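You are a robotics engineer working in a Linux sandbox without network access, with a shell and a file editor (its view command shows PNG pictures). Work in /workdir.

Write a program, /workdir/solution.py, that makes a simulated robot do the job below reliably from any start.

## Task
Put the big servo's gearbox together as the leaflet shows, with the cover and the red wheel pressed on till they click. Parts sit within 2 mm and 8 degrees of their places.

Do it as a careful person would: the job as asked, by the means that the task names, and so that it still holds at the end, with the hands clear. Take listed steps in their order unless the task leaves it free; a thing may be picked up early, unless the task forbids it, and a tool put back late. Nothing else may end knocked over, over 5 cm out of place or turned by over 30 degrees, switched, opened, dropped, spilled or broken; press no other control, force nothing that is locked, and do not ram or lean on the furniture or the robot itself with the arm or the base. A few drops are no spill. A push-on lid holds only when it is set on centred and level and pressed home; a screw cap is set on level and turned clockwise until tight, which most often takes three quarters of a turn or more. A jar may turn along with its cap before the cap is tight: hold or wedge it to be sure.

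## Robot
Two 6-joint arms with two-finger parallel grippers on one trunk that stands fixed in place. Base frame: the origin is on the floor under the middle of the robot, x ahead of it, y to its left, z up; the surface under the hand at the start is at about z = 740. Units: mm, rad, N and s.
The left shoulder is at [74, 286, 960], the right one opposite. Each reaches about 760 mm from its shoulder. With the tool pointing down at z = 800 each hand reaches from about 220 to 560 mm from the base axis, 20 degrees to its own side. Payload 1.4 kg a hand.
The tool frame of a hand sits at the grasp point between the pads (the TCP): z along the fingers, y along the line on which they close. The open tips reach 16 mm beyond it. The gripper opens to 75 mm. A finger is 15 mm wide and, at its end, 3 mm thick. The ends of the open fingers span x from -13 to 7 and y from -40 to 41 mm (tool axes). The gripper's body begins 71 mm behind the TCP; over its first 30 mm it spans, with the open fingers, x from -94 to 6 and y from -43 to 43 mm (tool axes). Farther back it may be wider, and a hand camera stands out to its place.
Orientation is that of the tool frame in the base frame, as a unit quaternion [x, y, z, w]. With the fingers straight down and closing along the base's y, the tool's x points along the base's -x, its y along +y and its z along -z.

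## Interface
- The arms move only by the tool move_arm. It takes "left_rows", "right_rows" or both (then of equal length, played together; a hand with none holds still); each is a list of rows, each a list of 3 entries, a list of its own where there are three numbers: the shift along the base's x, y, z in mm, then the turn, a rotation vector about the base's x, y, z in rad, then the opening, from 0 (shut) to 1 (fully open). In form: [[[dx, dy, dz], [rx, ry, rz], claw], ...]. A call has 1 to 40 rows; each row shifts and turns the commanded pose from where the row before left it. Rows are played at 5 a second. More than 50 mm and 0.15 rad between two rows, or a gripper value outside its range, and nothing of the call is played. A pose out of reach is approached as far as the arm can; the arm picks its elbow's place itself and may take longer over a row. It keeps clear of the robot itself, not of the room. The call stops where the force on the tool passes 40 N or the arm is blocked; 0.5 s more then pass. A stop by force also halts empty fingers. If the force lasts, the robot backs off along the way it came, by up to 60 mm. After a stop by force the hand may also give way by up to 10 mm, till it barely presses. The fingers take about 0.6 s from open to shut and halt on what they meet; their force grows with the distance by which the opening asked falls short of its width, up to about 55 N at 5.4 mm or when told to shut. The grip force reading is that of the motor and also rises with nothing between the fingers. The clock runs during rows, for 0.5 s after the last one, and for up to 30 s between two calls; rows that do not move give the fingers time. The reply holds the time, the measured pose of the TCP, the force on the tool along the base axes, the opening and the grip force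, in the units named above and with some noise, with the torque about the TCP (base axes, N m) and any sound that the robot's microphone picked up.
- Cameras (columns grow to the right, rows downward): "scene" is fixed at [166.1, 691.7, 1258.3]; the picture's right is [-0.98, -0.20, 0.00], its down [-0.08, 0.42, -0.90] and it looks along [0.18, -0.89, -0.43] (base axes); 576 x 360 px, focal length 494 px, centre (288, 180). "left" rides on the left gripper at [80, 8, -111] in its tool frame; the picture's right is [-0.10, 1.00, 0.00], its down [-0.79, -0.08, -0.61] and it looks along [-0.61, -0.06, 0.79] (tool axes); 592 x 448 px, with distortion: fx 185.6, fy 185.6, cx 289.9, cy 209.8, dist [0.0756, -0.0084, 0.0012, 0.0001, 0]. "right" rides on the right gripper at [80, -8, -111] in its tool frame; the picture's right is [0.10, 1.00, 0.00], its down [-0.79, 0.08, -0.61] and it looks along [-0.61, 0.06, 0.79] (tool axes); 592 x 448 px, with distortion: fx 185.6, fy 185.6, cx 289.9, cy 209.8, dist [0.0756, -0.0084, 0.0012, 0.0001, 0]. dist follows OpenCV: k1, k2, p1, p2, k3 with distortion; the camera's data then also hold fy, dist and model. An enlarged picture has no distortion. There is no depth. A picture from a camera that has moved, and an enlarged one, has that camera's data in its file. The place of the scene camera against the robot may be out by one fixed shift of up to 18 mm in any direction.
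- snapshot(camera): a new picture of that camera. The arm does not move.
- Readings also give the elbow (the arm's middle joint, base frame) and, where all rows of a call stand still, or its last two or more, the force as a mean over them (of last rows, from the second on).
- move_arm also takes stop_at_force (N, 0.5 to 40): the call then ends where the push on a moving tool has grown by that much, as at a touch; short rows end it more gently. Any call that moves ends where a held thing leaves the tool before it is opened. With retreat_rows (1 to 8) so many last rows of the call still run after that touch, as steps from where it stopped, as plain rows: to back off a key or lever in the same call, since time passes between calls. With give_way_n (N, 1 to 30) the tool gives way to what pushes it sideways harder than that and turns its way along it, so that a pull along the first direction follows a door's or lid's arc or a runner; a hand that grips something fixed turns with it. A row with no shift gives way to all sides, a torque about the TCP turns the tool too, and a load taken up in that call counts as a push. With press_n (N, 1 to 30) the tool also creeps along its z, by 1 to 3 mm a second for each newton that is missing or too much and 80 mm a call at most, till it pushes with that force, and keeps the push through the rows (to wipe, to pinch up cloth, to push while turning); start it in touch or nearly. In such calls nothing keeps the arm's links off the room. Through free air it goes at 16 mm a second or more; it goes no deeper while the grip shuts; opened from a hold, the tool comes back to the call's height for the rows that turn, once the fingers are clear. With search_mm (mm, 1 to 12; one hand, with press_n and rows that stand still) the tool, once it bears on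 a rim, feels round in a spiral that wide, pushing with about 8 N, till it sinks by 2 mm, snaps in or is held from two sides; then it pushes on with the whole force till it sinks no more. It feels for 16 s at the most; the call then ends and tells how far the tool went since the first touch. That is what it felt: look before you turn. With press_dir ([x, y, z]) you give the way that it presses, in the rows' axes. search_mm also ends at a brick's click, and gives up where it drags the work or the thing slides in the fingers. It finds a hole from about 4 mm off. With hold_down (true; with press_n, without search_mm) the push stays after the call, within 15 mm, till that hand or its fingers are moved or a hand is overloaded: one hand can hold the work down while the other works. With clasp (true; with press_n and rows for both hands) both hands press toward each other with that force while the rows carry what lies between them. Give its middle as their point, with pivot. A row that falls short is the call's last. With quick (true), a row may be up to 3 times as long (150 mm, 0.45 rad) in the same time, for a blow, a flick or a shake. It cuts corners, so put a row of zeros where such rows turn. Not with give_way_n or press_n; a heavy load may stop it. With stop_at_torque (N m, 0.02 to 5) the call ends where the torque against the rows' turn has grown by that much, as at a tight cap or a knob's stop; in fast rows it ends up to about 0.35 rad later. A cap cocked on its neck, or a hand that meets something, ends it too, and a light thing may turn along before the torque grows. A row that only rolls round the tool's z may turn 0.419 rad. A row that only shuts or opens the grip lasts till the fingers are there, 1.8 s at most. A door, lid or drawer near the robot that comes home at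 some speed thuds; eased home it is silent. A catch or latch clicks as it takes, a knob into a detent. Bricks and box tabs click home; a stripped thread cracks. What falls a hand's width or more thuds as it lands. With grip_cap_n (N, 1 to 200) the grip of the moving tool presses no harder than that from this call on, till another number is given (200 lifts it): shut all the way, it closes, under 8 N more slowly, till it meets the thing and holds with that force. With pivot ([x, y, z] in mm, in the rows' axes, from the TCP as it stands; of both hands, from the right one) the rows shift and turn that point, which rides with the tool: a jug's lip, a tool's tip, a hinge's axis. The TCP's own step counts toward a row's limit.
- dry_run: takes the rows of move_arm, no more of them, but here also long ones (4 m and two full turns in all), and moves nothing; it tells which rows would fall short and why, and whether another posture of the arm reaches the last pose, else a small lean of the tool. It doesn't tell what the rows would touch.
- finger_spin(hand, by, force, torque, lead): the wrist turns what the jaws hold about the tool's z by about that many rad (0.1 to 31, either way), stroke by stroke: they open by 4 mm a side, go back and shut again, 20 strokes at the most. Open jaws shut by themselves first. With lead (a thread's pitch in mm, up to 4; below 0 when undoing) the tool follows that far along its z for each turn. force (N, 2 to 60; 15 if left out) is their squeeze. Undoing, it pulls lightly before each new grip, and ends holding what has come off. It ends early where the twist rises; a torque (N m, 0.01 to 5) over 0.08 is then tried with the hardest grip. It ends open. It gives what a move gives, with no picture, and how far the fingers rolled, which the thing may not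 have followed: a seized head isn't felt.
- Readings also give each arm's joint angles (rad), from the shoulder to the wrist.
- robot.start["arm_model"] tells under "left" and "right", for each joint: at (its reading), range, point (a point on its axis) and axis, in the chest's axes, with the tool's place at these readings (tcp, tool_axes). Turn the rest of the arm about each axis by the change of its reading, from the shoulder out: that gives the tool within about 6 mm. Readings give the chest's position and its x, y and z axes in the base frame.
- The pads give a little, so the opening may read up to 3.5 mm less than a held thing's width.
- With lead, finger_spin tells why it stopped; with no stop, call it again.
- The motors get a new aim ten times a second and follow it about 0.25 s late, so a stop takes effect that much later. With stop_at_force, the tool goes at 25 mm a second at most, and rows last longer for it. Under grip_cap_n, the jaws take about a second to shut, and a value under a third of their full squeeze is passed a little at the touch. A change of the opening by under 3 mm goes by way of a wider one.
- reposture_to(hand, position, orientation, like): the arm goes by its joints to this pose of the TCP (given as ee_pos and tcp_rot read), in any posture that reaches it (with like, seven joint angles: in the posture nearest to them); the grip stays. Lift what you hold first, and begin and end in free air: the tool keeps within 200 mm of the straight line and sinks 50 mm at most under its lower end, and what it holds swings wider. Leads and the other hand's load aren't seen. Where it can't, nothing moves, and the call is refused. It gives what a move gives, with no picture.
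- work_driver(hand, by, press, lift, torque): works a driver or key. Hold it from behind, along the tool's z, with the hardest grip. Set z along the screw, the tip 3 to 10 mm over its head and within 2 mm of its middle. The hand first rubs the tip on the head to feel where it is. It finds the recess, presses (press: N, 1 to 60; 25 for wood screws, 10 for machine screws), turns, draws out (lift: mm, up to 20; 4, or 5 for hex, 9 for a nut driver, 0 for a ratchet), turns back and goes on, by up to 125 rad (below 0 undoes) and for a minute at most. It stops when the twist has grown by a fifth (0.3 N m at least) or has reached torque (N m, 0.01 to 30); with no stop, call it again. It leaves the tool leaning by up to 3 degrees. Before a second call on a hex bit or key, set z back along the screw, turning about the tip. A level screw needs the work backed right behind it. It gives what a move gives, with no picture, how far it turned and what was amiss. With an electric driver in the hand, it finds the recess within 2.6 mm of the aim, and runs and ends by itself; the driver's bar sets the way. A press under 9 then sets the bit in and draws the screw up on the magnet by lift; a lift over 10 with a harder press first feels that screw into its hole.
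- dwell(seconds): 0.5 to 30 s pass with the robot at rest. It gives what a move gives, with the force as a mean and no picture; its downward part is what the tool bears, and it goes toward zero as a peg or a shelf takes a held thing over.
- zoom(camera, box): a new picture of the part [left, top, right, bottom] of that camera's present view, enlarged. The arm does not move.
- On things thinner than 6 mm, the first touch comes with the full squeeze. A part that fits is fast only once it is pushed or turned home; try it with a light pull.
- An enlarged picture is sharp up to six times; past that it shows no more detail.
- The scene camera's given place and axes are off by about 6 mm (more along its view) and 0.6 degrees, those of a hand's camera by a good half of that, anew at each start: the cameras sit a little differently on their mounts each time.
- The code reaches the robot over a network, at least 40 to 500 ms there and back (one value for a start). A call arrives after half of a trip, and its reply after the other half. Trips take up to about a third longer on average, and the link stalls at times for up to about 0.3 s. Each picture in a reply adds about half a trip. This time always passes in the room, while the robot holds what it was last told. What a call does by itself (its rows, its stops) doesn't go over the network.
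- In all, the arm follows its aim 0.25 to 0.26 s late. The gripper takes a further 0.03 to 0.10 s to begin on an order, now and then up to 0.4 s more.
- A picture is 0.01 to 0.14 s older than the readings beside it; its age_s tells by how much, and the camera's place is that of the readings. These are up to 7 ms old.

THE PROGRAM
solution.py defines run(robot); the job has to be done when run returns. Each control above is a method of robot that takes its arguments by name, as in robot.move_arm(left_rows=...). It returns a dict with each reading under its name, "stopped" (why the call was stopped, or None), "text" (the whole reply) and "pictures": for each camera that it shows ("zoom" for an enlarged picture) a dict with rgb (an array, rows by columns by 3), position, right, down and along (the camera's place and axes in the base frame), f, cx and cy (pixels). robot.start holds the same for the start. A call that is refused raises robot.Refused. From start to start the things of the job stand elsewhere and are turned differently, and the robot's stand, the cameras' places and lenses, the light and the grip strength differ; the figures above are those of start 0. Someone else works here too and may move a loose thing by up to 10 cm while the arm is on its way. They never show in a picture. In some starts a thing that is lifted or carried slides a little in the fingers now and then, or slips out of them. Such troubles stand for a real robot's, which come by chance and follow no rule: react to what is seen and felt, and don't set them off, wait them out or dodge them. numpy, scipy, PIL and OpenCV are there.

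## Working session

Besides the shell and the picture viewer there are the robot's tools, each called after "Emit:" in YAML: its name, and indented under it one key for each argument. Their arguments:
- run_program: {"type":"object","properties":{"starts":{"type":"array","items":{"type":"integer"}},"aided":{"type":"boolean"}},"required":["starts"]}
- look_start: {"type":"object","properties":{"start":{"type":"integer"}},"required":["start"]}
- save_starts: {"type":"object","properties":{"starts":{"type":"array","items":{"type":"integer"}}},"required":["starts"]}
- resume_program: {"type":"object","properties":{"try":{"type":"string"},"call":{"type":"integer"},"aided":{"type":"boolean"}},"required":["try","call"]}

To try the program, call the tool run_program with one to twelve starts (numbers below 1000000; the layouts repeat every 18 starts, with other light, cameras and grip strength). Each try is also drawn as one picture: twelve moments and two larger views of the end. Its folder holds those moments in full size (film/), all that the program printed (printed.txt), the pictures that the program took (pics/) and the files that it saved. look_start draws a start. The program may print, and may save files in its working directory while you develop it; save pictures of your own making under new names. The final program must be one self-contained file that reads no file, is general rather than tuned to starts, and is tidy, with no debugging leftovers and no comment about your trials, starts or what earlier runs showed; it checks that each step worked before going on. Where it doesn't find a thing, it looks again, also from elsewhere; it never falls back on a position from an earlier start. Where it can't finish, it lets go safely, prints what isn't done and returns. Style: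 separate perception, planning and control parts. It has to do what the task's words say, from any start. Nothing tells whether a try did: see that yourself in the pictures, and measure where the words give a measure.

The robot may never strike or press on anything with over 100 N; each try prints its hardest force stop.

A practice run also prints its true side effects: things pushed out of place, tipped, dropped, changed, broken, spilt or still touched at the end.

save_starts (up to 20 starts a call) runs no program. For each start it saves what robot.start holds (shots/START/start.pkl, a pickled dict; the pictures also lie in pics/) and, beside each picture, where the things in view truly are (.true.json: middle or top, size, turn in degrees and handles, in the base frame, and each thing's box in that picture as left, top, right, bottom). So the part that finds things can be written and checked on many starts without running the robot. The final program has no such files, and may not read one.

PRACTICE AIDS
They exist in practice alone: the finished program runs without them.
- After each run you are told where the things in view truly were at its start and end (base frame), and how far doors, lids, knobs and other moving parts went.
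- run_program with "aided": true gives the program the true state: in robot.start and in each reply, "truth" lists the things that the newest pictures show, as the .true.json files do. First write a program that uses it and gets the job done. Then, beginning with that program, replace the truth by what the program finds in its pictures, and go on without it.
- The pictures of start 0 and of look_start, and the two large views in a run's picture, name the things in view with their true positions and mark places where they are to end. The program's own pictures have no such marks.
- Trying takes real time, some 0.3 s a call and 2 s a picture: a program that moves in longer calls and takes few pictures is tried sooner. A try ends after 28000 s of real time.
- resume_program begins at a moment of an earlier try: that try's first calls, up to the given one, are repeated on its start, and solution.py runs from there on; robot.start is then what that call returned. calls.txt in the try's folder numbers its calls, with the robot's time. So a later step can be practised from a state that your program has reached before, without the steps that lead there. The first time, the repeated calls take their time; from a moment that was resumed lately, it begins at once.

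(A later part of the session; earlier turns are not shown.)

```bash
cd /workdir && cat src/f_arm.py src/g_search.py
```

```text
# ======================================================================================
# Control: one arm with its gripper
# ======================================================================================

FULL_OPENING = 75.0
DOWN = np.diag([-1.0, 1.0, -1.0])
WAIST, SHOULDER, ELBOW, WRIST_PITCH, WRIST_YAW, WRIST_ROLL = range(6)


def hand_pose(position, yaw, pitch=0.0):
    """Fingers down, with the wrist on the side that yaw points to. pitch swings the tips toward the camera."""
    return pose(position, rot_matrix([0, 0, yaw]) @ rot_matrix([0, pitch, 0]) @ DOWN)


def hand_yaw(tool):
    return yaw_of(tool @ pose(rotation=DOWN))


class Unreachable(Exception):
    pass


class Arm:
    """Moves an arm in the calibrated frame.

    Each joint is a spring between its aim and its angle, held by friction. trail has, for either
    direction, how far the aim is ahead of a sliding joint; it is learnt as the arm moves.
    """

    STIFFNESS = 1000.0 * np.array([80, 80, 80, 10, 10, 10])
    FRICTION = np.array([0.005, 0.029, 0.018, 0.013, 0.012, 0.017])
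    SAG = np.array([0, 0.003, 0.005, 0, 0, 0])
    STICTION = 0.010
    STRAIGHTEST = 0.48

    def __init__(self, robot, side, calibration):
        self.robot, self.side, self.calibration = robot, side, calibration
        self.chain, self.sign = calibration.chains[side], 1 if side == "left" else -1
        self.aim, self.aim_unsure = self.chain.home.copy(), False
        self.trail = np.array([-self.FRICTION, self.FRICTION]) - self.SAG
        self.kick = np.full((2, 6), 0.004)
        self.opening = FULL_OPENING
        self.heard = ""
        self.note(robot.start)
        self.rest = self.joints

    def note(self, reply):
        rough = np.array(reply[self.side + "_joint angles"])[JOINTS]
        self.joints = self.chain.blend(tool_reading(reply, self.side), rough)
        self.width = reply[self.side + "_grip_width"]
        self.force = np.array(reply.get(self.side + "_mean force", reply[self.side + "_wrist_force"]), float)
        self.heard += str(reply.get("heard", ""))
        self.reply = reply

    @property
    def tool(self):
        return self.calibration.tool(self.side, self.joints)

    @property
    def camera(self):
        return self.calibration.camera(self.side, self.joints)

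    @property
    def snapped(self):
        """Whether a catch has been heard to take, and not to let go since."""
        return max(self.heard.rfind("snap"), self.heard.rfind("click")) > self.heard.rfind("pop")

    def heading(self, point):
        """The direction from the shoulder to a point."""
        return np.arctan2(point[1] - self.chain.points[0, 1], point[0] - self.chain.points[0, 0])

    def jacobian(self, point):
        return self.chain.jacobian(self.joints + self.calibration.zeros(self.side), point)[1]

    def lead(self, direction):
        """How far the aim has to be ahead of joints that slide in the given direction (-1 to 1 each)."""
        return self.trail.mean(0) + np.asarray(direction) * (self.trail[1] - self.trail[0]) / 2

    def joints_for(self, target, near=None):
        """The joint readings at which the tool is at target, or None."""
        zeros = self.calibration.zeros(self.side)
        if near is None:
            near = self.natural(target)
        joints = self.chain.solve(target, near + zeros)
        if joints is None or self.chain.margin(joints - zeros) < 0.04 or (joints - zeros)[ELBOW] < self.STRAIGHTEST:
            return None
        return joints - zeros

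    def natural(self, target):
        """Elbow-up joint angles that face target, with the wrist turned to its yaw."""
        reach = target[:3, 3] - self.chain.points[0]
        home = self.chain.tool[:3, 3] - self.chain.points[0]
        swing = wrap(np.arctan2(reach[1], reach[0]) - np.arctan2(home[1], home[0]))
        roll = yaw_of(target) - yaw_of(self.chain.tool) - swing
        joints = np.array([self.chain.home[0] + swing * np.sign(self.chain.axes[0, 2]), 0.7, 1.4, 1.0, np.pi / 2, 0])
        joints[5] = wrap(self.chain.home[5] + roll * np.sign(self.chain.axes[5, 2]))
        return joints

    def goal_for(self, target):
        goal = self.joints_for(target)
        if goal is None:
            raise Unreachable(f"the {self.side} arm cannot reach {target[:3, 3].round()}")
        return goal

    def within_reach(self, target):
        """The target, with the fingers leaning away from the shoulder as far as it takes to reach it."""
        across = unit(np.cross(target[:3, 3] - self.chain.points[0], [0, 0, 1]))
        for lean in np.arange(0, 0.9, 0.05):
            leaning = pose(target[:3, 3], rot_matrix(across * lean) @ target[:3, :3])
            joints = self.joints_for(leaning)
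            if joints is not None and self.chain.margin(joints) > 0.1:
                return leaning
        return target

    def play(self, path, opening=None, **options):
        """Commands the joint angles of path, one row each, or more where a row would be too long."""
        self.opening = self.opening if opening is None else float(np.clip(opening, 0, FULL_OPENING))
        aims = [self.aim]
        for aim in np.clip(path, self.chain.range[:, 0] + 0.002, self.chain.range[:, 1] - 0.002):
            step = offset(self.chain.forward(aims[-1]), self.chain.forward(aim))
            count = int(max(np.linalg.norm(step[:3]) / 46, np.linalg.norm(step[3:]) / 0.14)) + 1
            aims += list(np.linspace(aims[-1], aim, count + 1)[1:])
        for first in range(0, len(aims) - 1, 40):
            poses = [self.chain.forward(aim) for aim in aims[first:first + 41]]
            rows = [[(b[:3, 3] - a[:3, 3]).tolist(), rot_vector(b[:3, :3] @ a[:3, :3].T).tolist(), self.opening / FULL_OPENING]
                    for a, b in zip(poses, poses[1:])]
            self.note(self.robot.move_arm(**{self.side + "_rows": rows}, **options))
            self.aim = aims[first + len(rows)]
            if self.reply["stopped"]:
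                self.aim, self.rest, self.aim_unsure = self.joints + self.lead(0), self.joints, True
                break
        return self.reply

    def line(self, start, goal, step):
        """Joint angles that take the tool along a straight line, easing in and out."""
        a, b = self.chain.forward(start), self.chain.forward(goal)
        shift, sweep = b[:3, 3] - a[:3, 3], np.abs(goal - start)
        count = int(max(np.linalg.norm(shift) / step, sweep[WAIST] / 0.12, np.linalg.norm(offset(a, b)[3:]) / 0.125)) + 3
        speeds = np.minimum(np.minimum(np.arange(count) + 1, np.arange(count, 0, -1)), 3.0)
        path = []
        for share in np.cumsum(speeds) / speeds.sum():
            near = start + share * (goal - start)
            joints = self.chain.solve(pose(a[:3, 3] + share * shift, self.chain.forward(near)[:3, :3]), near)
            path.append(near if joints is None or self.chain.margin(joints) < 0.02 else joints)
        return path

    def go(self, *targets, opening=None, step=40.0, free=True):
        """Takes the tool through the targets in straight lines, with the aim led ahead by the friction."""
        path, start = [], self.joints
        for target in targets:
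            line = self.line(start, self.goal_for(target), step)
            travel = line[-1] - ([start] + line)[len(line) // 2 - 1]
            lead = self.lead(np.sign(travel) * (np.abs(travel) > 0.003))
            path += [joints + lead for joints in [start] + line]
            start = line[-1]
        stopped = self.play(path + path[-1:], opening)["stopped"]
        self.settle()
        if free and not stopped and (self.aim_unsure or np.abs(travel[:WRIST_PITCH]).max() < 0.15):
            self._learn(np.sign(travel) * (np.abs(travel) > 0.01))

    def settle(self):
        """Waits until the joints have come to rest."""
        for _ in range(6):
            before = self.joints
            self.note(self.robot.dwell(seconds=0.5))
            if np.abs(self.joints - before).max() < 0.004:
                break
        self.rest = self.joints

    def _learn(self, direction):
        """Puts the surplus lead of joints that have slid freely down to their friction or, after a stop, to the aim."""
        surplus = (self.aim - self.joints - self.lead(direction)) * (direction != 0)
        if self.aim_unsure:
            self.aim, self.aim_unsure = self.aim - surplus, not direction[[WAIST, SHOULDER, ELBOW]].all()
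        else:
            self.trail += np.clip(surplus, -0.015, 0.015) * (0.18 + 0.07 * np.array([-direction, direction]))

    def grip(self, opening, rows=5, **options):
        """Moves the fingers while the joints rest in the middle of their friction."""
        return self.play([self.rest + self.lead(0)] * rows, opening, **options)

    def squeeze(self):
        self.grip(0, 6, grip_cap_n=200)

    def release(self, opening):
        """Eases the grip off by degrees before it opens, so that no strained finger flicks what it held."""
        for cap in (25, 12, 5):
            self.play([self.aim] * 2, grip_cap_n=cap)
        self.grip(opening)

    def turns_for(self, point, shift, yaw=0.0):
        """The turns of shoulder and wrist that shift a point of the hand and turn it about the vertical."""
        used = [SHOULDER, WRIST_PITCH, WRIST_YAW, WRIST_ROLL]
        turns = np.zeros(6)
        turns[used] = np.linalg.solve(self.jacobian(point)[np.ix_([0, 1, 2, 5], used)], np.r_[shift, yaw])
        return turns

    def creep(self, turns):
        """Turns joints by less than they would jump when they break loose, with a short pulse whose height is learnt."""
        way, wanted = np.sign(turns), np.minimum(np.abs(turns), 0.008)
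        which, before = ((way > 0).astype(int), np.arange(6)), self.joints
        self.play([self.rest + self.lead(way) + way * (self.kick[which] + 2.5 * wanted), self.rest + self.lead(0)])
        self.rest = np.where(way, self.joints, self.rest)
        self.kick[which] += np.clip(1.2 * (wanted - (self.joints - before) * way), -0.006, 0.005) * np.abs(way)
        self.kick = np.clip(self.kick, -0.012, 0.03)

    def miss(self, held, goal):
        """The turns that take a frame in the hand to the position and yaw of goal, and the mm that each of them makes."""
        place = self.tool @ held
        turns = self.turns_for(place[:3, 3], (goal - place)[:3, 3], wrap(yaw_of(goal) - yaw_of(place)))
        lever = np.linalg.norm(self.jacobian(place[:3, 3])[:3], axis=0)
        lever[WRIST_ROLL] = 30
        return turns, np.abs(turns * lever)

    def steer(self, held, goal, tolerance):
        """Nudges each joint until its share of the miss is within its tolerance."""
        for _ in range(10):
            turns, miss = self.miss(held, goal)
            if (miss < tolerance).all():
                break
            self.creep(turns * (miss > 0.8 * tolerance))

    def ease(self, turns):
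        """Slides joints by a little. If the hand is blocked, it pushes with a few newtons at most."""
        aim = np.where(turns, self.joints, self.rest) + self.lead(np.sign(turns)) + turns
        self.play([(self.aim + aim) / 2, aim])
        self.rest = np.where(turns, self.joints, self.rest)

    def lower(self, point, depth):
        """Eases a point of the hand straight down, by depth or a little more."""
        turns = self.turns_for(point, [0, 0, -depth]) * np.isin(range(6), [SHOULDER, WRIST_PITCH])
        self.ease(turns + self.STICTION * np.eye(6)[SHOULDER])

    def touch_down(self, point, depth):
        """Lowers a point of the hand in small steps until it comes to rest on something, by depth at most."""
        for _ in range(int(depth / 4)):
            before = self.tool[2, 3]
            self.lower(point, 4.5)
            if before - self.tool[2, 3] < 1:
                break

    def push(self, point, force, rows=3):
        """Presses a point of the hand down with force. Each joint is wound up by its share, so the hand stays put."""
        wind_up = self.jacobian(point)[:3].T @ [0, 0, -force] / self.STIFFNESS
        aim = self.rest + wind_up + self.lead(np.eye(6)[SHOULDER])
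        return self.play(list(np.linspace(self.aim, aim, rows + 1)[1:]) + [aim] * 2)

    def wiggle(self, point, force, shove, angles):
        """Shoves a point of the hand to and fro along each of the angles while it bears down with force."""
        wind_up = self.jacobian(point)[:3].T / self.STIFFNESS[:, None]
        middle = self.rest + wind_up @ [0, 0, -force] + self.lead(np.eye(6)[SHOULDER])
        path = [middle]
        for angle in angles:
            swing = wind_up @ [shove * np.cos(angle), shove * np.sin(angle), 0]
            path += [middle + share * swing for share in (0.6, 1, 1, 0, -0.6, -1, -1, 0)]
        return self.play(path + [middle])


# ======================================================================================
# Perception: searching the bench
# ======================================================================================

def ramp(values, low, high):
    return np.clip((values - low) / (high - low), 0, 1)


class TopView:
    """A view redrawn from straight above, with how much each cell looks like each material."""

    STEP = 2.0
    CELLS = np.stack(np.meshgrid(np.arange(130, 660, STEP), np.arange(-420, 421, STEP), indexing="ij"), -1)
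    CORE = (np.abs(CELLS - [360, -30]) < [170, 230]).all(-1)
    LEVEL = BENCH + 10
    FOOTPRINTS = {"servo": (56, 32), "cover": (36, 20), "red wheel": (15,), "output gear": (14,), "nylon gear": (13,)}

    def __init__(self, view, others=()):
        self.view, self.others = view, others
        picture, into_camera = view.picture, inverse(view.camera)
        clear = np.full(picture.rgb.shape[:2], 255, np.uint8)
        for model, place in [(view.fingers, view.tool), *others]:
            for solid in model.solids:
                corners = picture.project(apply(into_camera @ place, solid.points)).clip(-5000, 5000)
                cv2.fillConvexPoly(clear, cv2.convexHull(corners.astype(np.int32)), 0)
        points = apply(into_camera, np.dstack([self.CELLS, np.full(self.CORE.shape, self.LEVEL)]))
        pixels = picture.project(points).astype(np.float32)
        self.seen = (cv2.remap(cv2.erode(clear, np.ones((5, 5))), pixels, None, cv2.INTER_NEAREST) > 0) & (unit(points)[..., 2] > 0.45)
        rgb = cv2.remap(picture.rgb, pixels, None, cv2.INTER_LINEAR) + 4
        sample = rgb[self.seen & self.CORE] if (self.seen & self.CORE).sum() > 500 else rgb[self.seen]
        rgb = np.where(self.seen[..., None], rgb / np.median(sample, 0), 1) if len(sample) else np.ones_like(rgb)
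        red, green, blue = np.moveaxis(rgb, -1, 0)
        light, colour = rgb.mean(-1), np.ptp(rgb, axis=-1) / rgb.max(-1)
        grey = ramp(colour, 0.35, 0.2)
        bare = self.seen * grey * ramp(light, 0.72, 0.82) * ramp(light, 1.35, 1.25) + 1e-4
        local = cv2.GaussianBlur(bare * light, (0, 0), 9) / cv2.GaussianBlur(bare, (0, 0), 9)
        self.blue = ramp(red / blue, 0.6, 0.4)
        self.looks = {"servo": np.maximum(ramp(light, 0.78, 0.62) * grey, 0.5 * self.blue),
                      "cover": ramp(light, 0.68, 0.5) * grey,
                      "red wheel": ramp(green / red, 0.48, 0.32) * ramp(red, 0.3, 0.45),
                      "output gear": ramp(blue / green, 0.75, 0.55) * ramp(green / red, 0.55, 0.68),
                      "nylon gear": cv2.dilate(ramp(light / local, 1.06, 1.14) * grey * self.seen, np.ones((2, 2)))}
        self.paper = self.seen & (cv2.blur(red / blue, (2, 2)) > 1.05) & (light > 1.08) & (colour < 0.25)
        self.cluttered = np.where(self.seen, 1 - ramp(light, 0.58, 0.74) * ramp(light / local, 1.14, 1.06) * grey, 0.4)

    def _mean(self, values, size, yaw, inner=None, outer=0.0):
        """The mean of values over a footprint that is grown by outer, less the one that is grown by inner."""
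        span = np.arange(-int((np.hypot.reduce(size) + outer) / self.STEP) - 1, 0) * self.STEP
        x, y = np.meshgrid(*[np.r_[span, 0, -span[::-1]]] * 2, indexing="ij")
        x, y = x * np.cos(yaw) + y * np.sin(yaw), y * np.cos(yaw) - x * np.sin(yaw)
        beyond = np.hypot(x, y) - size[0] if len(size) == 1 else np.maximum(np.abs(x) - size[0], np.abs(y) - size[1])
        kernel = (beyond <= outer) & (True if inner is None else beyond > inner)
        return cv2.filter2D(values.astype(np.float32), -1, (kernel / kernel.sum()).astype(np.float32))

    def leaflets(self):
        """The cells that are under or behind a large sheet of paper."""
        paper = cv2.morphologyEx(self.paper.astype(np.uint8), cv2.MORPH_OPEN, np.ones((3, 3)))
        sheets = np.zeros_like(paper)
        for contour in cv2.findContours(paper, cv2.RETR_EXTERNAL, cv2.CHAIN_APPROX_SIMPLE)[0]:
            if cv2.minEnclosingCircle(contour)[1] * self.STEP > 25:
                cv2.fillConvexPoly(sheets, cv2.convexHull(contour), 1)
        return np.maximum.accumulate(cv2.morphologyEx(sheets, cv2.MORPH_CLOSE, np.ones((1, 75))), 0) > 0

    def candidates(self, model, allowed=True, count=3):
        """Upright poses where a patch of the model's size and colour lies on the bare bench, the likeliest first."""
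        size, looks = self.FOOTPRINTS[model.name], self.looks[model.name]
        yaws = [0.0] if len(size) == 1 else np.arange(0, np.pi, np.pi / 24)
        scores = np.array([self._mean(looks, size, yaw) - self._mean(self.cluttered, size, yaw, 6, 14) for yaw in yaws])
        score = scores.max(0) * allowed
        if model is SERVO:
            score *= ramp(self._mean(self.blue, (55,), 0), 0.01, 0.04)
        found = []
        while len(found) < count and score.max() > 0.15:
            cell = np.unravel_index(score.argmax(), score.shape)
            found.append((upright([*self.CELLS[cell], BENCH], yaws[scores[:, cell[0], cell[1]].argmax()]), score[cell]))
            score[np.linalg.norm(self.CELLS - self.CELLS[cell], axis=-1) < 1.5 * size[-1] + 10] = 0
        return found


NEEDED_MERIT = {"servo": 1.1, "cover": 1.35, "red wheel": 0.9, "output gear": 0.9, "nylon gear": 1.45}


def on_bench(view, place):
    """The upright pose on the bench that lies in the same line of sight as place."""
    eye = view.camera[:3, 3]
    ray = place[:3, 3] - eye
    return upright(eye + ray * (BENCH - eye[2]) / ray[2], yaw_of(place))


class Bench:
    """Knows how far each cell of the bench is from the leaflets, whose printed parts are not to be reached for."""

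    LEAN = 0.45

    def __init__(self):
        self.covered = np.zeros(TopView.CORE.shape, bool)
        self.distance = np.full(TopView.CORE.shape, np.inf)

    def note(self, views, others):
        for view in views:
            self.covered |= TopView(view, others).leaflets()
        outside, inside = (cv2.distanceTransform(mask.astype(np.uint8), cv2.DIST_L2, 5) for mask in (~self.covered, self.covered))
        self.distance = (outside - inside) * TopView.STEP

    @property
    def free(self):
        return self.distance > 8

    def room(self, points):
        """How far the points stay in front of the leaflets, which lean back."""
        cells = np.clip(((points[:, :2] - TopView.CELLS[0, 0]) / TopView.STEP).astype(int), 0, np.array(self.distance.shape) - 1)
        return (self.distance[cells[:, 0], cells[:, 1]] + self.LEAN * (points[:, 2] - BENCH)).min()


def search(views, model, others=(), allowed=True):
    """The likeliest pose of a model on the allowed cells of the bench in any of the views, or None."""
    plain, best, found = model.plain(), NEEDED_MERIT[model.name], None
    for view in views:
        for guess, score in TopView(view, others).candidates(model, allowed):
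            for turn in (0, np.pi) if model is COVER else (0,):
                if score + 1 > best:
                    fit = view.fit(plain, [guess @ upright(0, turn)], others, (15, 15, 15, 0.04, 0.04, 0.1), 16)
                    merit = score + fit.share * min(fit.count / 80, 1)
                    if merit > best:
                        best, found = merit, on_bench(view, view.camera @ fit.place) if fit.share > 0.7 else guess
    return found


def bare_spots(views, others, room):
    """The cells of the bench that have so much bare room around them."""
    tops = [TopView(view, others) for view in views]
    bare = np.any([top.seen & (top.cluttered < 0.5) for top in tops], 0)
    bare &= ~np.any([top.seen & (top.cluttered > 0.5) for top in tops], 0)
    bare = cv2.medianBlur(bare.astype(np.uint8), 3)
    return TopView.CELLS[cv2.distanceTransform(bare, cv2.DIST_L2, 5) * TopView.STEP > room]


def servo_sighting(view, guess):
    """The servo's fit near the guess, and how much the motor's brass pinion favours either end for it."""
    fits = [view.fit(SERVO, [guess @ upright(0, turn)], (), (15, 15, 15, 0.06, 0.06, 0.1), 20) for turn in (0, np.pi)]
    fit = max(fits, key=lambda one: one.share)
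    pixels = view.picture.project(apply(fit.place, [[MOTOR_PINION, 0, DECK + 3], [-MOTOR_PINION, 0, DECK + 3]]))
    here, opposite = view.picture.sample(CHANNEL_NAMES.index("brass"), pixels[None], 2.0)[0]
    if opposite - here > 20:
        fit = view.fit(SERVO, [view.camera @ fit.place @ upright(0, np.pi)], (), (15, 15, 15, 0.06, 0.06, 0.1), 4)
    return fit if fit.share > 0.7 and abs(opposite - here) > 20 else None


def measure(view, model, guess, others, slack):
    """The pose of a part that lies near the guess, or None if it is not there."""
    if slack > 6:
        rough = view.fit(model.plain(), [guess], others, (6, 6, 6, 0.02, 0.02, 0.15), slack)
        if rough.share < 0.25:
            return None
        guess, slack = view.camera @ rough.place, 2.5
    fit = view.fit(model, view.along_sight(guess, (0, -4, 4)), others, (4, 4, 4, 0.02, 0.02, 0.1), slack, 0.8)
    return view.camera @ fit.place if fit.share > 0.6 else None
```

```bash
cd /workdir && cat src/h_planner.py src/j_job.py
```

```text
# ======================================================================================
# Planning: which arm takes a part, and how it holds it
# ======================================================================================

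class Move:
    """An arm takes a part with this pitch and yaw of the hand, and sets it down at spot, or in its seat if that is None."""

    def __init__(self, cost, arm, pitch, yaw, final_yaw, spot=None):
        self.cost, self.arm, self.pitch, self.yaw, self.final_yaw, self.spot = cost, arm, pitch, yaw, final_yaw, spot


def grasp_pose(part, place, yaw, pitch):
    """The tool pose that holds a part between the fingertips, with the hand turned as near to yaw as the part allows."""
    turn = yaw - yaw_of(place)
    turn = turn if part.round else np.round(turn / np.pi) * np.pi
    return place @ hand_pose([0, 0, part.tips + 3 + 4 * abs(pitch)], turn, pitch) @ pose([-PAD_MIDDLE, 0, 3 - FINGERTIP])


def hand_points(opening):
    """Points on the fingers, the gripper's body and the camera, in the tool frame."""
    shares = np.linspace(0, 1, 5)[:, None, None]
    edges = [solid.points[solid.ends[:, 0]] * shares + solid.points[solid.ends[:, 1]] * (1 - shares) for solid in fingers(opening).solids]
    body = np.mgrid[-94:7:25, -43:44:43, -71:-70].reshape(3, -1).T
    camera = np.mgrid[20:106:17, -30:31:20, -115:-84:30].reshape(3, -1).T
    return np.vstack([edge.reshape(-1, 3) for edge in edges] + [body, camera])


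class Planner:
    PITCHES = (0.0, -0.12, -0.24, -0.36, -0.48, -0.6)
    TURNS = np.radians(np.arange(-100, 101, 20))
    DETOUR = 9.0

    def __init__(self, arms, calibration, bench):
        self.arms, self.calibration, self.bench = arms, calibration, bench

    @staticmethod
    def _strain(arm, tool):
        """How badly the arm can be steered at this pose: it grows with a straight elbow and near the joints' stops."""
        joints = arm.joints_for(tool)
        if joints is None or arm.chain.margin(joints) < 0.1:
            return np.inf
        return ((max(1.15 - joints[ELBOW], 0) / 0.3) ** 2 + (max(0.3 - arm.chain.margin(joints), 0) / 0.15) ** 2
                + (joints[WRIST_ROLL] / 2) ** 2)

    def _crowding(self, arm, part, place, tool, points, obstacles):
        """How near the hand comes to other things, and how much of the part they hide from its camera."""
        points, eye = apply(tool, points), (tool @ self.calibration.mount(arm.side))[:3, 3]
        outline = corners_of(part.model, place)
        room, hidden = np.clip(self.bench.room(points), 4, 18), np.zeros(len(outline), bool)
        for model, where in obstacles:
            if np.linalg.norm(where[:2, 3] - place[:2, 3]) < model.radius + 130:
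                local, local_eye, local_outline = (apply(inverse(where), p) for p in (points, eye, outline))
                for solid in model.solids:
                    room = min(room, (local @ solid.planes[:, :3].T + solid.planes[:, 3]).max(1).min())
                    hidden |= solid.hit(local_eye, local_outline - local_eye) < 1
        return np.inf if room < 2 or points[:, 2].min() < place[2, 3] + 0.5 else ((18 - room) / 6) ** 2 + 8 * hidden.mean()

    def _holds(self, arm, part, place, obstacles=()):
        """The lowest cost and the yaw for it, for each way in which the part can sit in the hand."""
        points, best = hand_points(part.opening), {}
        yaws = arm.heading(place[:3, 3]) + self.TURNS if part.round else yaw_of(place) + np.array([0, np.pi])
        for pitch in self.PITCHES:
            for k, yaw in enumerate(yaws):
                tool, way = grasp_pose(part, place, yaw, pitch), (pitch, 0 if part.round else k)
                cost, lowest = self._strain(arm, tool) + (pitch / 0.3) ** 2 / 2, best.get(way, (np.inf,))[0]
                if cost < lowest:
                    cost += self._crowding(arm, part, place, tool, points, obstacles)
                if cost < lowest:
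                    best[way] = cost, yaw
        return best

    @staticmethod
    def _join(sources, targets, weight, spot=None):
        moves = [Move(cost + weight * targets[arm][way][0], arm, way[0], yaw, targets[arm][way][1], spot)
                 for arm, holds in sources.items() for way, (cost, yaw) in holds.items() if way in targets[arm]]
        return min(moves, key=lambda move: move.cost, default=Move(np.inf, None, 0, 0, 0))

    def plan(self, part, place, obstacles, spots):
        """The next move: into the seat, or to one of the bare spots if the part is much better taken from there."""
        sources = {arm: self._holds(arm, part, place, obstacles) for arm in self.arms}
        seats = {arm: self._holds(arm, part, self.calibration.servo @ part.seat) for arm in self.arms}
        best = self._join(sources, seats, 2)
        if best.cost > self.DETOUR + 3:
            for spot in self._choose(spots()):
                for yaw in (0.0,) if part.round else np.arange(8) * np.pi / 4:
                    there = upright([*spot, BENCH], yaw)
                    holds = {arm: self._holds(arm, part, there, obstacles) for arm in self.arms}
                    move = self._join(sources, holds, 1, there)
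                    move.cost += self._join(holds, seats, 2).cost + self.DETOUR
                    best = min(best, move, key=lambda one: one.cost)
        if best.arm is None:
            raise Unreachable(f"no hand can take the {part.name} where it lies")
        return best

    def _choose(self, spots):
        """The spot that is handiest for both arms, and the one for each of them."""
        if not len(spots):
            return []
        strain = np.array([np.abs(np.linalg.norm(spots - arm.chain.points[0][:2], axis=1) - 330) for arm in self.arms])
        return spots[np.unique([(np.array(share) @ strain ** 2).argmin() for share in ((1, 1), (1, 0.15), (0.15, 1))])]


# ======================================================================================
# Control: the job
# ======================================================================================

class Job:
    PARKING = (260, 400, 980)
    STATIONS = [((295, 170, 1010), 0.0, -0.25), ((400, 200, 960), -0.7, -0.15), ((260, 180, 950), 0.0, 0.1),
                ((330, 260, 980), 0.2, -0.25)]
    TRAVEL = BENCH + 100
    ATTEMPTS = 10

    def __init__(self, robot):
        self.calibration = Calibration(robot.start)
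        self.eyes = Eyes(robot, self.calibration)
        self.arms = [Arm(robot, side, self.calibration) for side in SIDES]
        self.bench = Bench()
        self.planner = Planner(self.arms, self.calibration, self.bench)
        self.fitted, self.places, self.views, self.parked = [], {}, [], set()
        self.assembly = SERVO

    @property
    def fixtures(self):
        return [] if self.calibration.servo is None else [(self.assembly, self.calibration.servo)]

    # ---- getting about

    def rise(self, arm, height=TRAVEL + FINGERTIP + 10):
        if arm.tool[2, 3] < height - 3:
            arm.go(arm.within_reach(pose([0, 0, height - arm.tool[2, 3]]) @ arm.tool), step=25)

    def park(self, arm):
        if arm not in self.parked:
            self.rise(arm)
            position = np.multiply(self.PARKING, [1, arm.sign, 1])
            arm.go(hand_pose(position, arm.heading(position)))
            self.parked.add(arm)

    def call_up(self, arm):
        """Gets the other arm out of the way."""
        for other in self.arms:
            if other is not arm:
                self.park(other)
        self.parked.discard(arm)

    # ---- finding things

    def survey(self, station):
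        """Looks at the bench from above with both hands."""
        position, yaw, pitch = station
        for arm in sorted(self.arms, key=lambda one: one.sign * one.tool[1, 3]):
            self.rise(arm)
            arm.go(arm.within_reach(hand_pose(np.multiply(position, [1, arm.sign, 1]), arm.sign * yaw, pitch)), opening=FULL_OPENING)
        self.parked.clear()
        self.views = [self.eyes.ahead(arm) for arm in self.arms]

    def find_servo(self):
        for station in self.STATIONS:
            self.survey(station)
            for arm, wide in zip(self.arms, self.views):
                guess = search([wide], SERVO)
                if guess is not None:
                    view = self.eyes.close(arm, corners_of(SERVO, guess), 20)
                    fit = servo_sighting(view, guess)
                    if fit is not None:
                        self.calibration.add(arm.side, view.joints, fit, True)
            if self.calibration.servo is not None:
                return
        raise Lost("the servo is not found")

    def calibrate(self, arm):
        """Looks at the servo from several sides, to learn where this hand truly is."""
        self.call_up(arm)
        knows_mount, sightings = False, 0
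        for turn, height, pitch in ((0, 135, 0), (1, 115, 0), (-1, 110, 0), (0, 110, -0.35), (0.5, 150, -0.2), (-0.5, 130, -0.2)):
            above = self.calibration.servo[:3, 3] + [0, 0, height]
            outward = (above - arm.chain.points[0]) * [1, 1, 0]
            above -= unit(outward) * max(np.linalg.norm(outward) - 480, 0)
            arm.go(arm.within_reach(hand_pose(above, arm.heading(above) + turn, pitch)), opening=FULL_OPENING)
            knows_mount = knows_mount or self.eyes.learn_mount(arm)
            slack = 12 if sightings else 35
            view = self.eyes.close(arm, corners_of(SERVO, self.calibration.servo), slack)
            sightings += self.eyes.learn_servo(view, slack)
            if knows_mount and sightings == 4:
                return
        if not knows_mount or sightings < 2:
            raise Lost(f"the {arm.side} camera does not make out the servo and its own fingers")

    def note_parts(self):
        self.bench.note(self.views, self.fixtures)
        for part in PARTS[len(self.fitted):]:
            self.places[part] = search(self.views, part.model, self.fixtures, self.bench.free)

    def find(self, part):
        for station in self.STATIONS * 2:
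            if self.places.get(part) is not None:
                break
            self.survey(station)
            self.note_parts()
        if self.places[part] is None:
            raise NotFound(f"the {part.name} is not found")
        return self.places[part]

    def look_around(self, arm, part):
        """Looks for a part that is not where it was, from where the hand is."""
        self.rise(arm)
        self.places[part] = search([self.eyes.wide(arm)], part.model, self.fixtures, self.bench.free)

    def bare_spots(self, part):
        self.survey(self.STATIONS[0])
        return bare_spots(self.views, self.fixtures, part.model.radius + 22)

    # ---- handling a part

    def look_at(self, arm, part, place, slack):
        view = self.eyes.close(arm, corners_of(part.model, place), slack + 6)
        seen = measure(view, part.model, place, self.fixtures, slack)
        if seen is None:
            raise Lost(f"the {part.name} is not where it was")
        self.places[part] = upright(seen[:3, 3], yaw_of(seen))
        return self.places[part]

    def pick(self, part, move):
        """Takes the part from the bench and returns the watch on it."""
        arm, place = move.arm, self.places[part]

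        def over(height):
            return pose([0, 0, height]) @ grasp_pose(part, place, move.yaw, move.pitch)

        self.call_up(arm)
        self.rise(arm)
        arm.go(arm.within_reach(over(self.TRAVEL - BENCH)), arm.within_reach(over(50)), opening=part.opening)
        place = self.look_at(arm, part, place, 22)
        arm.go(over(14), step=15)
        place = self.look_at(arm, part, place, 7)
        arm.go(over(1), step=8, free=False)
        tolerance = np.array([np.inf, 0.8, np.inf, 1.5, 1.2, np.inf if part.round else 1.5])
        for _ in range(3):
            place = self.look_at(arm, part, place, 4)
            if (arm.miss(inverse(over(0)) @ place, place)[1] < 1.5 * tolerance).all():
                break
            arm.steer(inverse(over(0)) @ place, place, tolerance)
        arm.squeeze()
        if not part.held_at(arm.width):
            raise Lost(f"the fingers have missed the {part.name}")
        in_hand = inverse(arm.tool) @ place
        in_hand[1, 3] = 0
        self.places[part] = None
        watch = Watch(self.eyes, arm, part.model, in_hand, self.assembly)
        self.rise(arm, self.TRAVEL + arm.tool[2, 3] - BENCH)
        watch.look_at_part()
        return watch

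    def let_go(self, arm, part):
        """Opens the fingers and draws them straight up."""
        arm.release(min(part.width + 9, part.opening))
        arm.go(arm.within_reach(pose([0, 0, 40]) @ arm.tool), step=12)

    def put_down(self, part, watch, spot, yaw):
        arm = watch.arm
        if part.round:
            spot = spot @ upright(0, yaw - hand_yaw(spot @ inverse(watch.in_hand)))
        tool = spot @ inverse(watch.in_hand)
        self.rise(arm, self.TRAVEL + tool[2, 3] - BENCH)
        arm.go(arm.within_reach(pose([0, 0, self.TRAVEL - BENCH]) @ tool), pose([0, 0, 12]) @ tool, step=30)
        arm.touch_down(watch.place[:3, 3], 20)
        self.places[part] = upright(watch.place[:3, 3], yaw_of(watch.place))
        self.let_go(arm, part)

    def seated(self, arm, part):
        """Looks whether the part sits in its seat."""
        servo = self.calibration.servo
        view = self.eyes.close(arm, apply(servo, Watch.BODY), 25)
        fit = view.fit(self.assembly, [servo], [(part.model, servo @ part.seat)], (3, 3, 3, 0.005, 0.005, 0.02), 8, 0.7)
        servo = view.camera @ fit.place if fit.share > 0.5 else servo
        place = measure(view, part.model, servo @ part.seat, [(self.assembly, servo)], 4)
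        if place is None:
            return False
        miss = inverse(servo @ part.seat) @ place
        return np.linalg.norm(miss[:2, 3]) < 2 and miss[2, 3] < 3 and tilt_of(miss) < 0.1

    def attempt(self, part):
        """Moves the part once. True if it has ended in its seat."""
        place = self.find(part)
        others = [(other.model, where) for other, where in self.places.items() if other is not part and where is not None]
        move = self.planner.plan(part, place, self.fixtures + others, lambda: self.bare_spots(part))
        arm, watch = move.arm, None
        try:
            watch = self.pick(part, move)
            if move.spot is not None:
                self.put_down(part, watch, move.spot, move.final_yaw)
                return False
            fitter = Fitter(arm, part, watch, move.final_yaw)
            fitter.fit()
            self.let_go(arm, part)
            if part.snaps and not arm.snapped and self.seated(arm, part):
                fitter.press_from_above()
            if self.seated(arm, part):
                return True
            raise Lost(f"the {part.name} does not sit right")
        except (Lost, Stuck, Unreachable) as trouble:
            print(trouble)
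            if watch is not None and arm.opening == 0 and part.held_at(arm.width):
                self.put_down(part, watch, upright([*place[:2, 3], BENCH], yaw_of(place)), move.yaw)
            else:
                arm.grip(part.opening, 3)
                self.look_around(arm, part)
            return False

    def do(self):
        self.find_servo()
        for arm in sorted(self.arms, key=lambda one: -one.sign * self.calibration.servo[1, 3]):
            self.calibrate(arm)
        self.note_parts()
        for part in PARTS:
            if not any(self.attempt(part) for _ in range(self.ATTEMPTS)):
                raise Stuck(f"the {part.name} could not be fitted")
            self.fitted.append(part)
            self.assembly = assembled(self.fitted)

    def finish(self):
        for arm in self.arms:
            self.park(arm)


def run(robot):
    job = Job(robot)
    try:
        job.do()
        print("The gearbox is together.")
    except (Lost, NotFound, Stuck, Unreachable) as trouble:
        print(f"Stopped: {trouble}. Not fitted: {', '.join(part.name for part in PARTS if part not in job.fitted)}.")
    job.finish()
```

```bash
cd /workdir && cat src/i_fitter.py
```

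```text
# ======================================================================================
# Control: putting a held part into its seat
# ======================================================================================

class Stuck(Exception):
    pass


class Fitter:
    """Lowers a held part onto the servo by eye, and presses it home if it snaps."""

    SHIFTS = [(0, 0), (0, 0), (0.9, 0), (-0.9, 0), (0, 0.9), (0, -0.9)]

    def __init__(self, arm, part, watch, yaw):
        self.arm, self.part, self.watch, self.yaw = arm, part, watch, yaw
        self.tolerance = np.array([np.inf, np.inf, np.inf, 0.45, 0.45, np.inf if part.round else 0.6])

    @property
    def height(self):
        return self.watch.relative[2, 3]

    def tool_for(self, height, shift=None):
        """The tool pose that holds the part over its seat or, with a shift, on the shoulder's arc through its gate.

        The part leans so that the arc leaves it level just short of home.
        """
        above = self.watch.servo @ pose([self.part.x, 0, height])
        swing = self.arm.jacobian(above[:3, 3])[:, SHOULDER]
        swing /= swing[2]
        above[:3, :3] = rot_matrix(swing[3:] * (self.part.touch + 3 - self.part.home)) @ above[:3, :3]
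        if shift is not None:
            above = pose(swing[:3] * [1, 1, 0] * (height - self.part.gate)) @ above @ pose([*shift, 0])
        if self.part.round:
            turn = wrap(self.yaw - hand_yaw(above @ inverse(self.watch.in_hand)))
            above = above @ upright(0, turn - wrap(turn, self.part.model.period))
        return above @ inverse(self.watch.in_hand)

    def approach(self):
        self.arm.go(self.arm.within_reach(self.tool_for(self.part.touch + 34)))
        self.watch.look()
        self.arm.go(self.tool_for(self.part.touch + 17), step=12)
        self.watch.look()

    def gate(self, shift):
        """The pose in which the part passes its gate."""
        yaw = yaw_of(self.watch.relative) if self.part.round else 0
        return self.watch.servo @ upright([self.part.x + shift[0], shift[1], self.part.gate], yaw)

    def align(self, shift):
        """Nudges the wrist until the shoulder's arc would take the part through its gate. True if it would."""
        for allowed in (1.2, 1.4, 1.6, 2, 2.5):
            miss = self.arm.miss(self.watch.in_hand, self.gate(shift))[1] / self.tolerance
            if not self.part.touch + 0.5 < self.height < self.part.touch + 14 or miss.max() > 16:
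                break
            if miss.max() < allowed:
                return True
            self.arm.steer(self.watch.in_hand, self.gate(shift), self.tolerance)
            self.watch.look()
        return False

    def enter(self, shift):
        """Steers the part over its gate and lowers it. True once it has passed."""
        for _ in range(3):
            self.arm.go(self.tool_for(self.part.touch + 7, shift), step=6, free=False)
            self.watch.look()
            if self.align(shift):
                break
            self.back_off()
        else:
            return False
        for beyond in (0.014, 0.024):
            turns = self.arm.miss(self.watch.in_hand, self.gate(shift))[0]
            self.arm.ease(np.eye(6)[SHOULDER] * (max(turns[SHOULDER], 0) + beyond))
            self.watch.look()
            if self.height < self.part.gate - 2.2:
                return True
        return False

    def back_off(self):
        self.arm.go(pose([0, 0, max(self.part.touch + 17 - self.height, 8)]) @ self.arm.tool, step=6, free=False)
        self.watch.look(afresh=True)

    def sink(self):
        """Slides the part down its guide, rocking it where it catches. True once it rests on its seat."""
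        shoves, lowest = [4, 5, 6, 7, 8], self.part.home + (3.0 if self.part.snaps else 1.5)
        for _ in range(12):
            before, point = self.height, self.watch.place[:3, 3]
            if before < lowest:
                return True
            self.arm.lower(point, min(before - self.part.home + 1, 6))
            self.watch.look()
            if before - self.height < 0.7 and self.height > lowest:
                if not shoves:
                    break
                x, y = (self.gate((0, 0)) - self.watch.place)[:2, 3]
                self.arm.wiggle(point, 2.0, shoves.pop(0), np.arctan2(y, x) + np.array([0, np.pi / 2]))
                self.watch.look()
        return False

    def press(self, point, forces):
        """Presses harder and harder until the part is heard to snap in."""
        for force in forces:
            if self.arm.snapped:
                break
            self.arm.push(point, force, 2)
        self.arm.push(point, 3, 2)

    def fit(self):
        self.approach()
        self.arm.heard = ""
        for shift in self.SHIFTS:
            if self.enter(shift) and self.sink():
                if self.part.snaps:
                    self.press(self.watch.place[:3, 3], (10, 17, 21, 24, 27))
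                return
            self.back_off()
        raise Stuck(f"the {self.part.name} does not go into its seat")

    def press_from_above(self):
        """Presses on the part, which lies free in its seat, with the tips of the shut fingers."""
        top = apply(self.watch.servo @ self.part.seat, [self.part.button, 0, self.part.model.height])
        tips = pose([PAD_MIDDLE, 0, FINGERTIP])
        over = pose(top + [0, 0, 30], self.arm.tool[:3, :3]) @ inverse(tips)
        self.arm.go(over)
        self.arm.squeeze()
        self.arm.go(pose([0, 0, -22]) @ over, step=6)
        self.arm.steer(tips, pose(top + [0, 0, 6], self.arm.tool[:3, :3]), np.array([np.inf, 3, np.inf, 1.5, 1.5, np.inf]))
        self.arm.touch_down(top, 20)
        self.press(top, (10, 17, 22, 26, 30, 34))
        self.arm.go(pose([0, 0, 25]) @ over, step=12, opening=self.part.opening)
```

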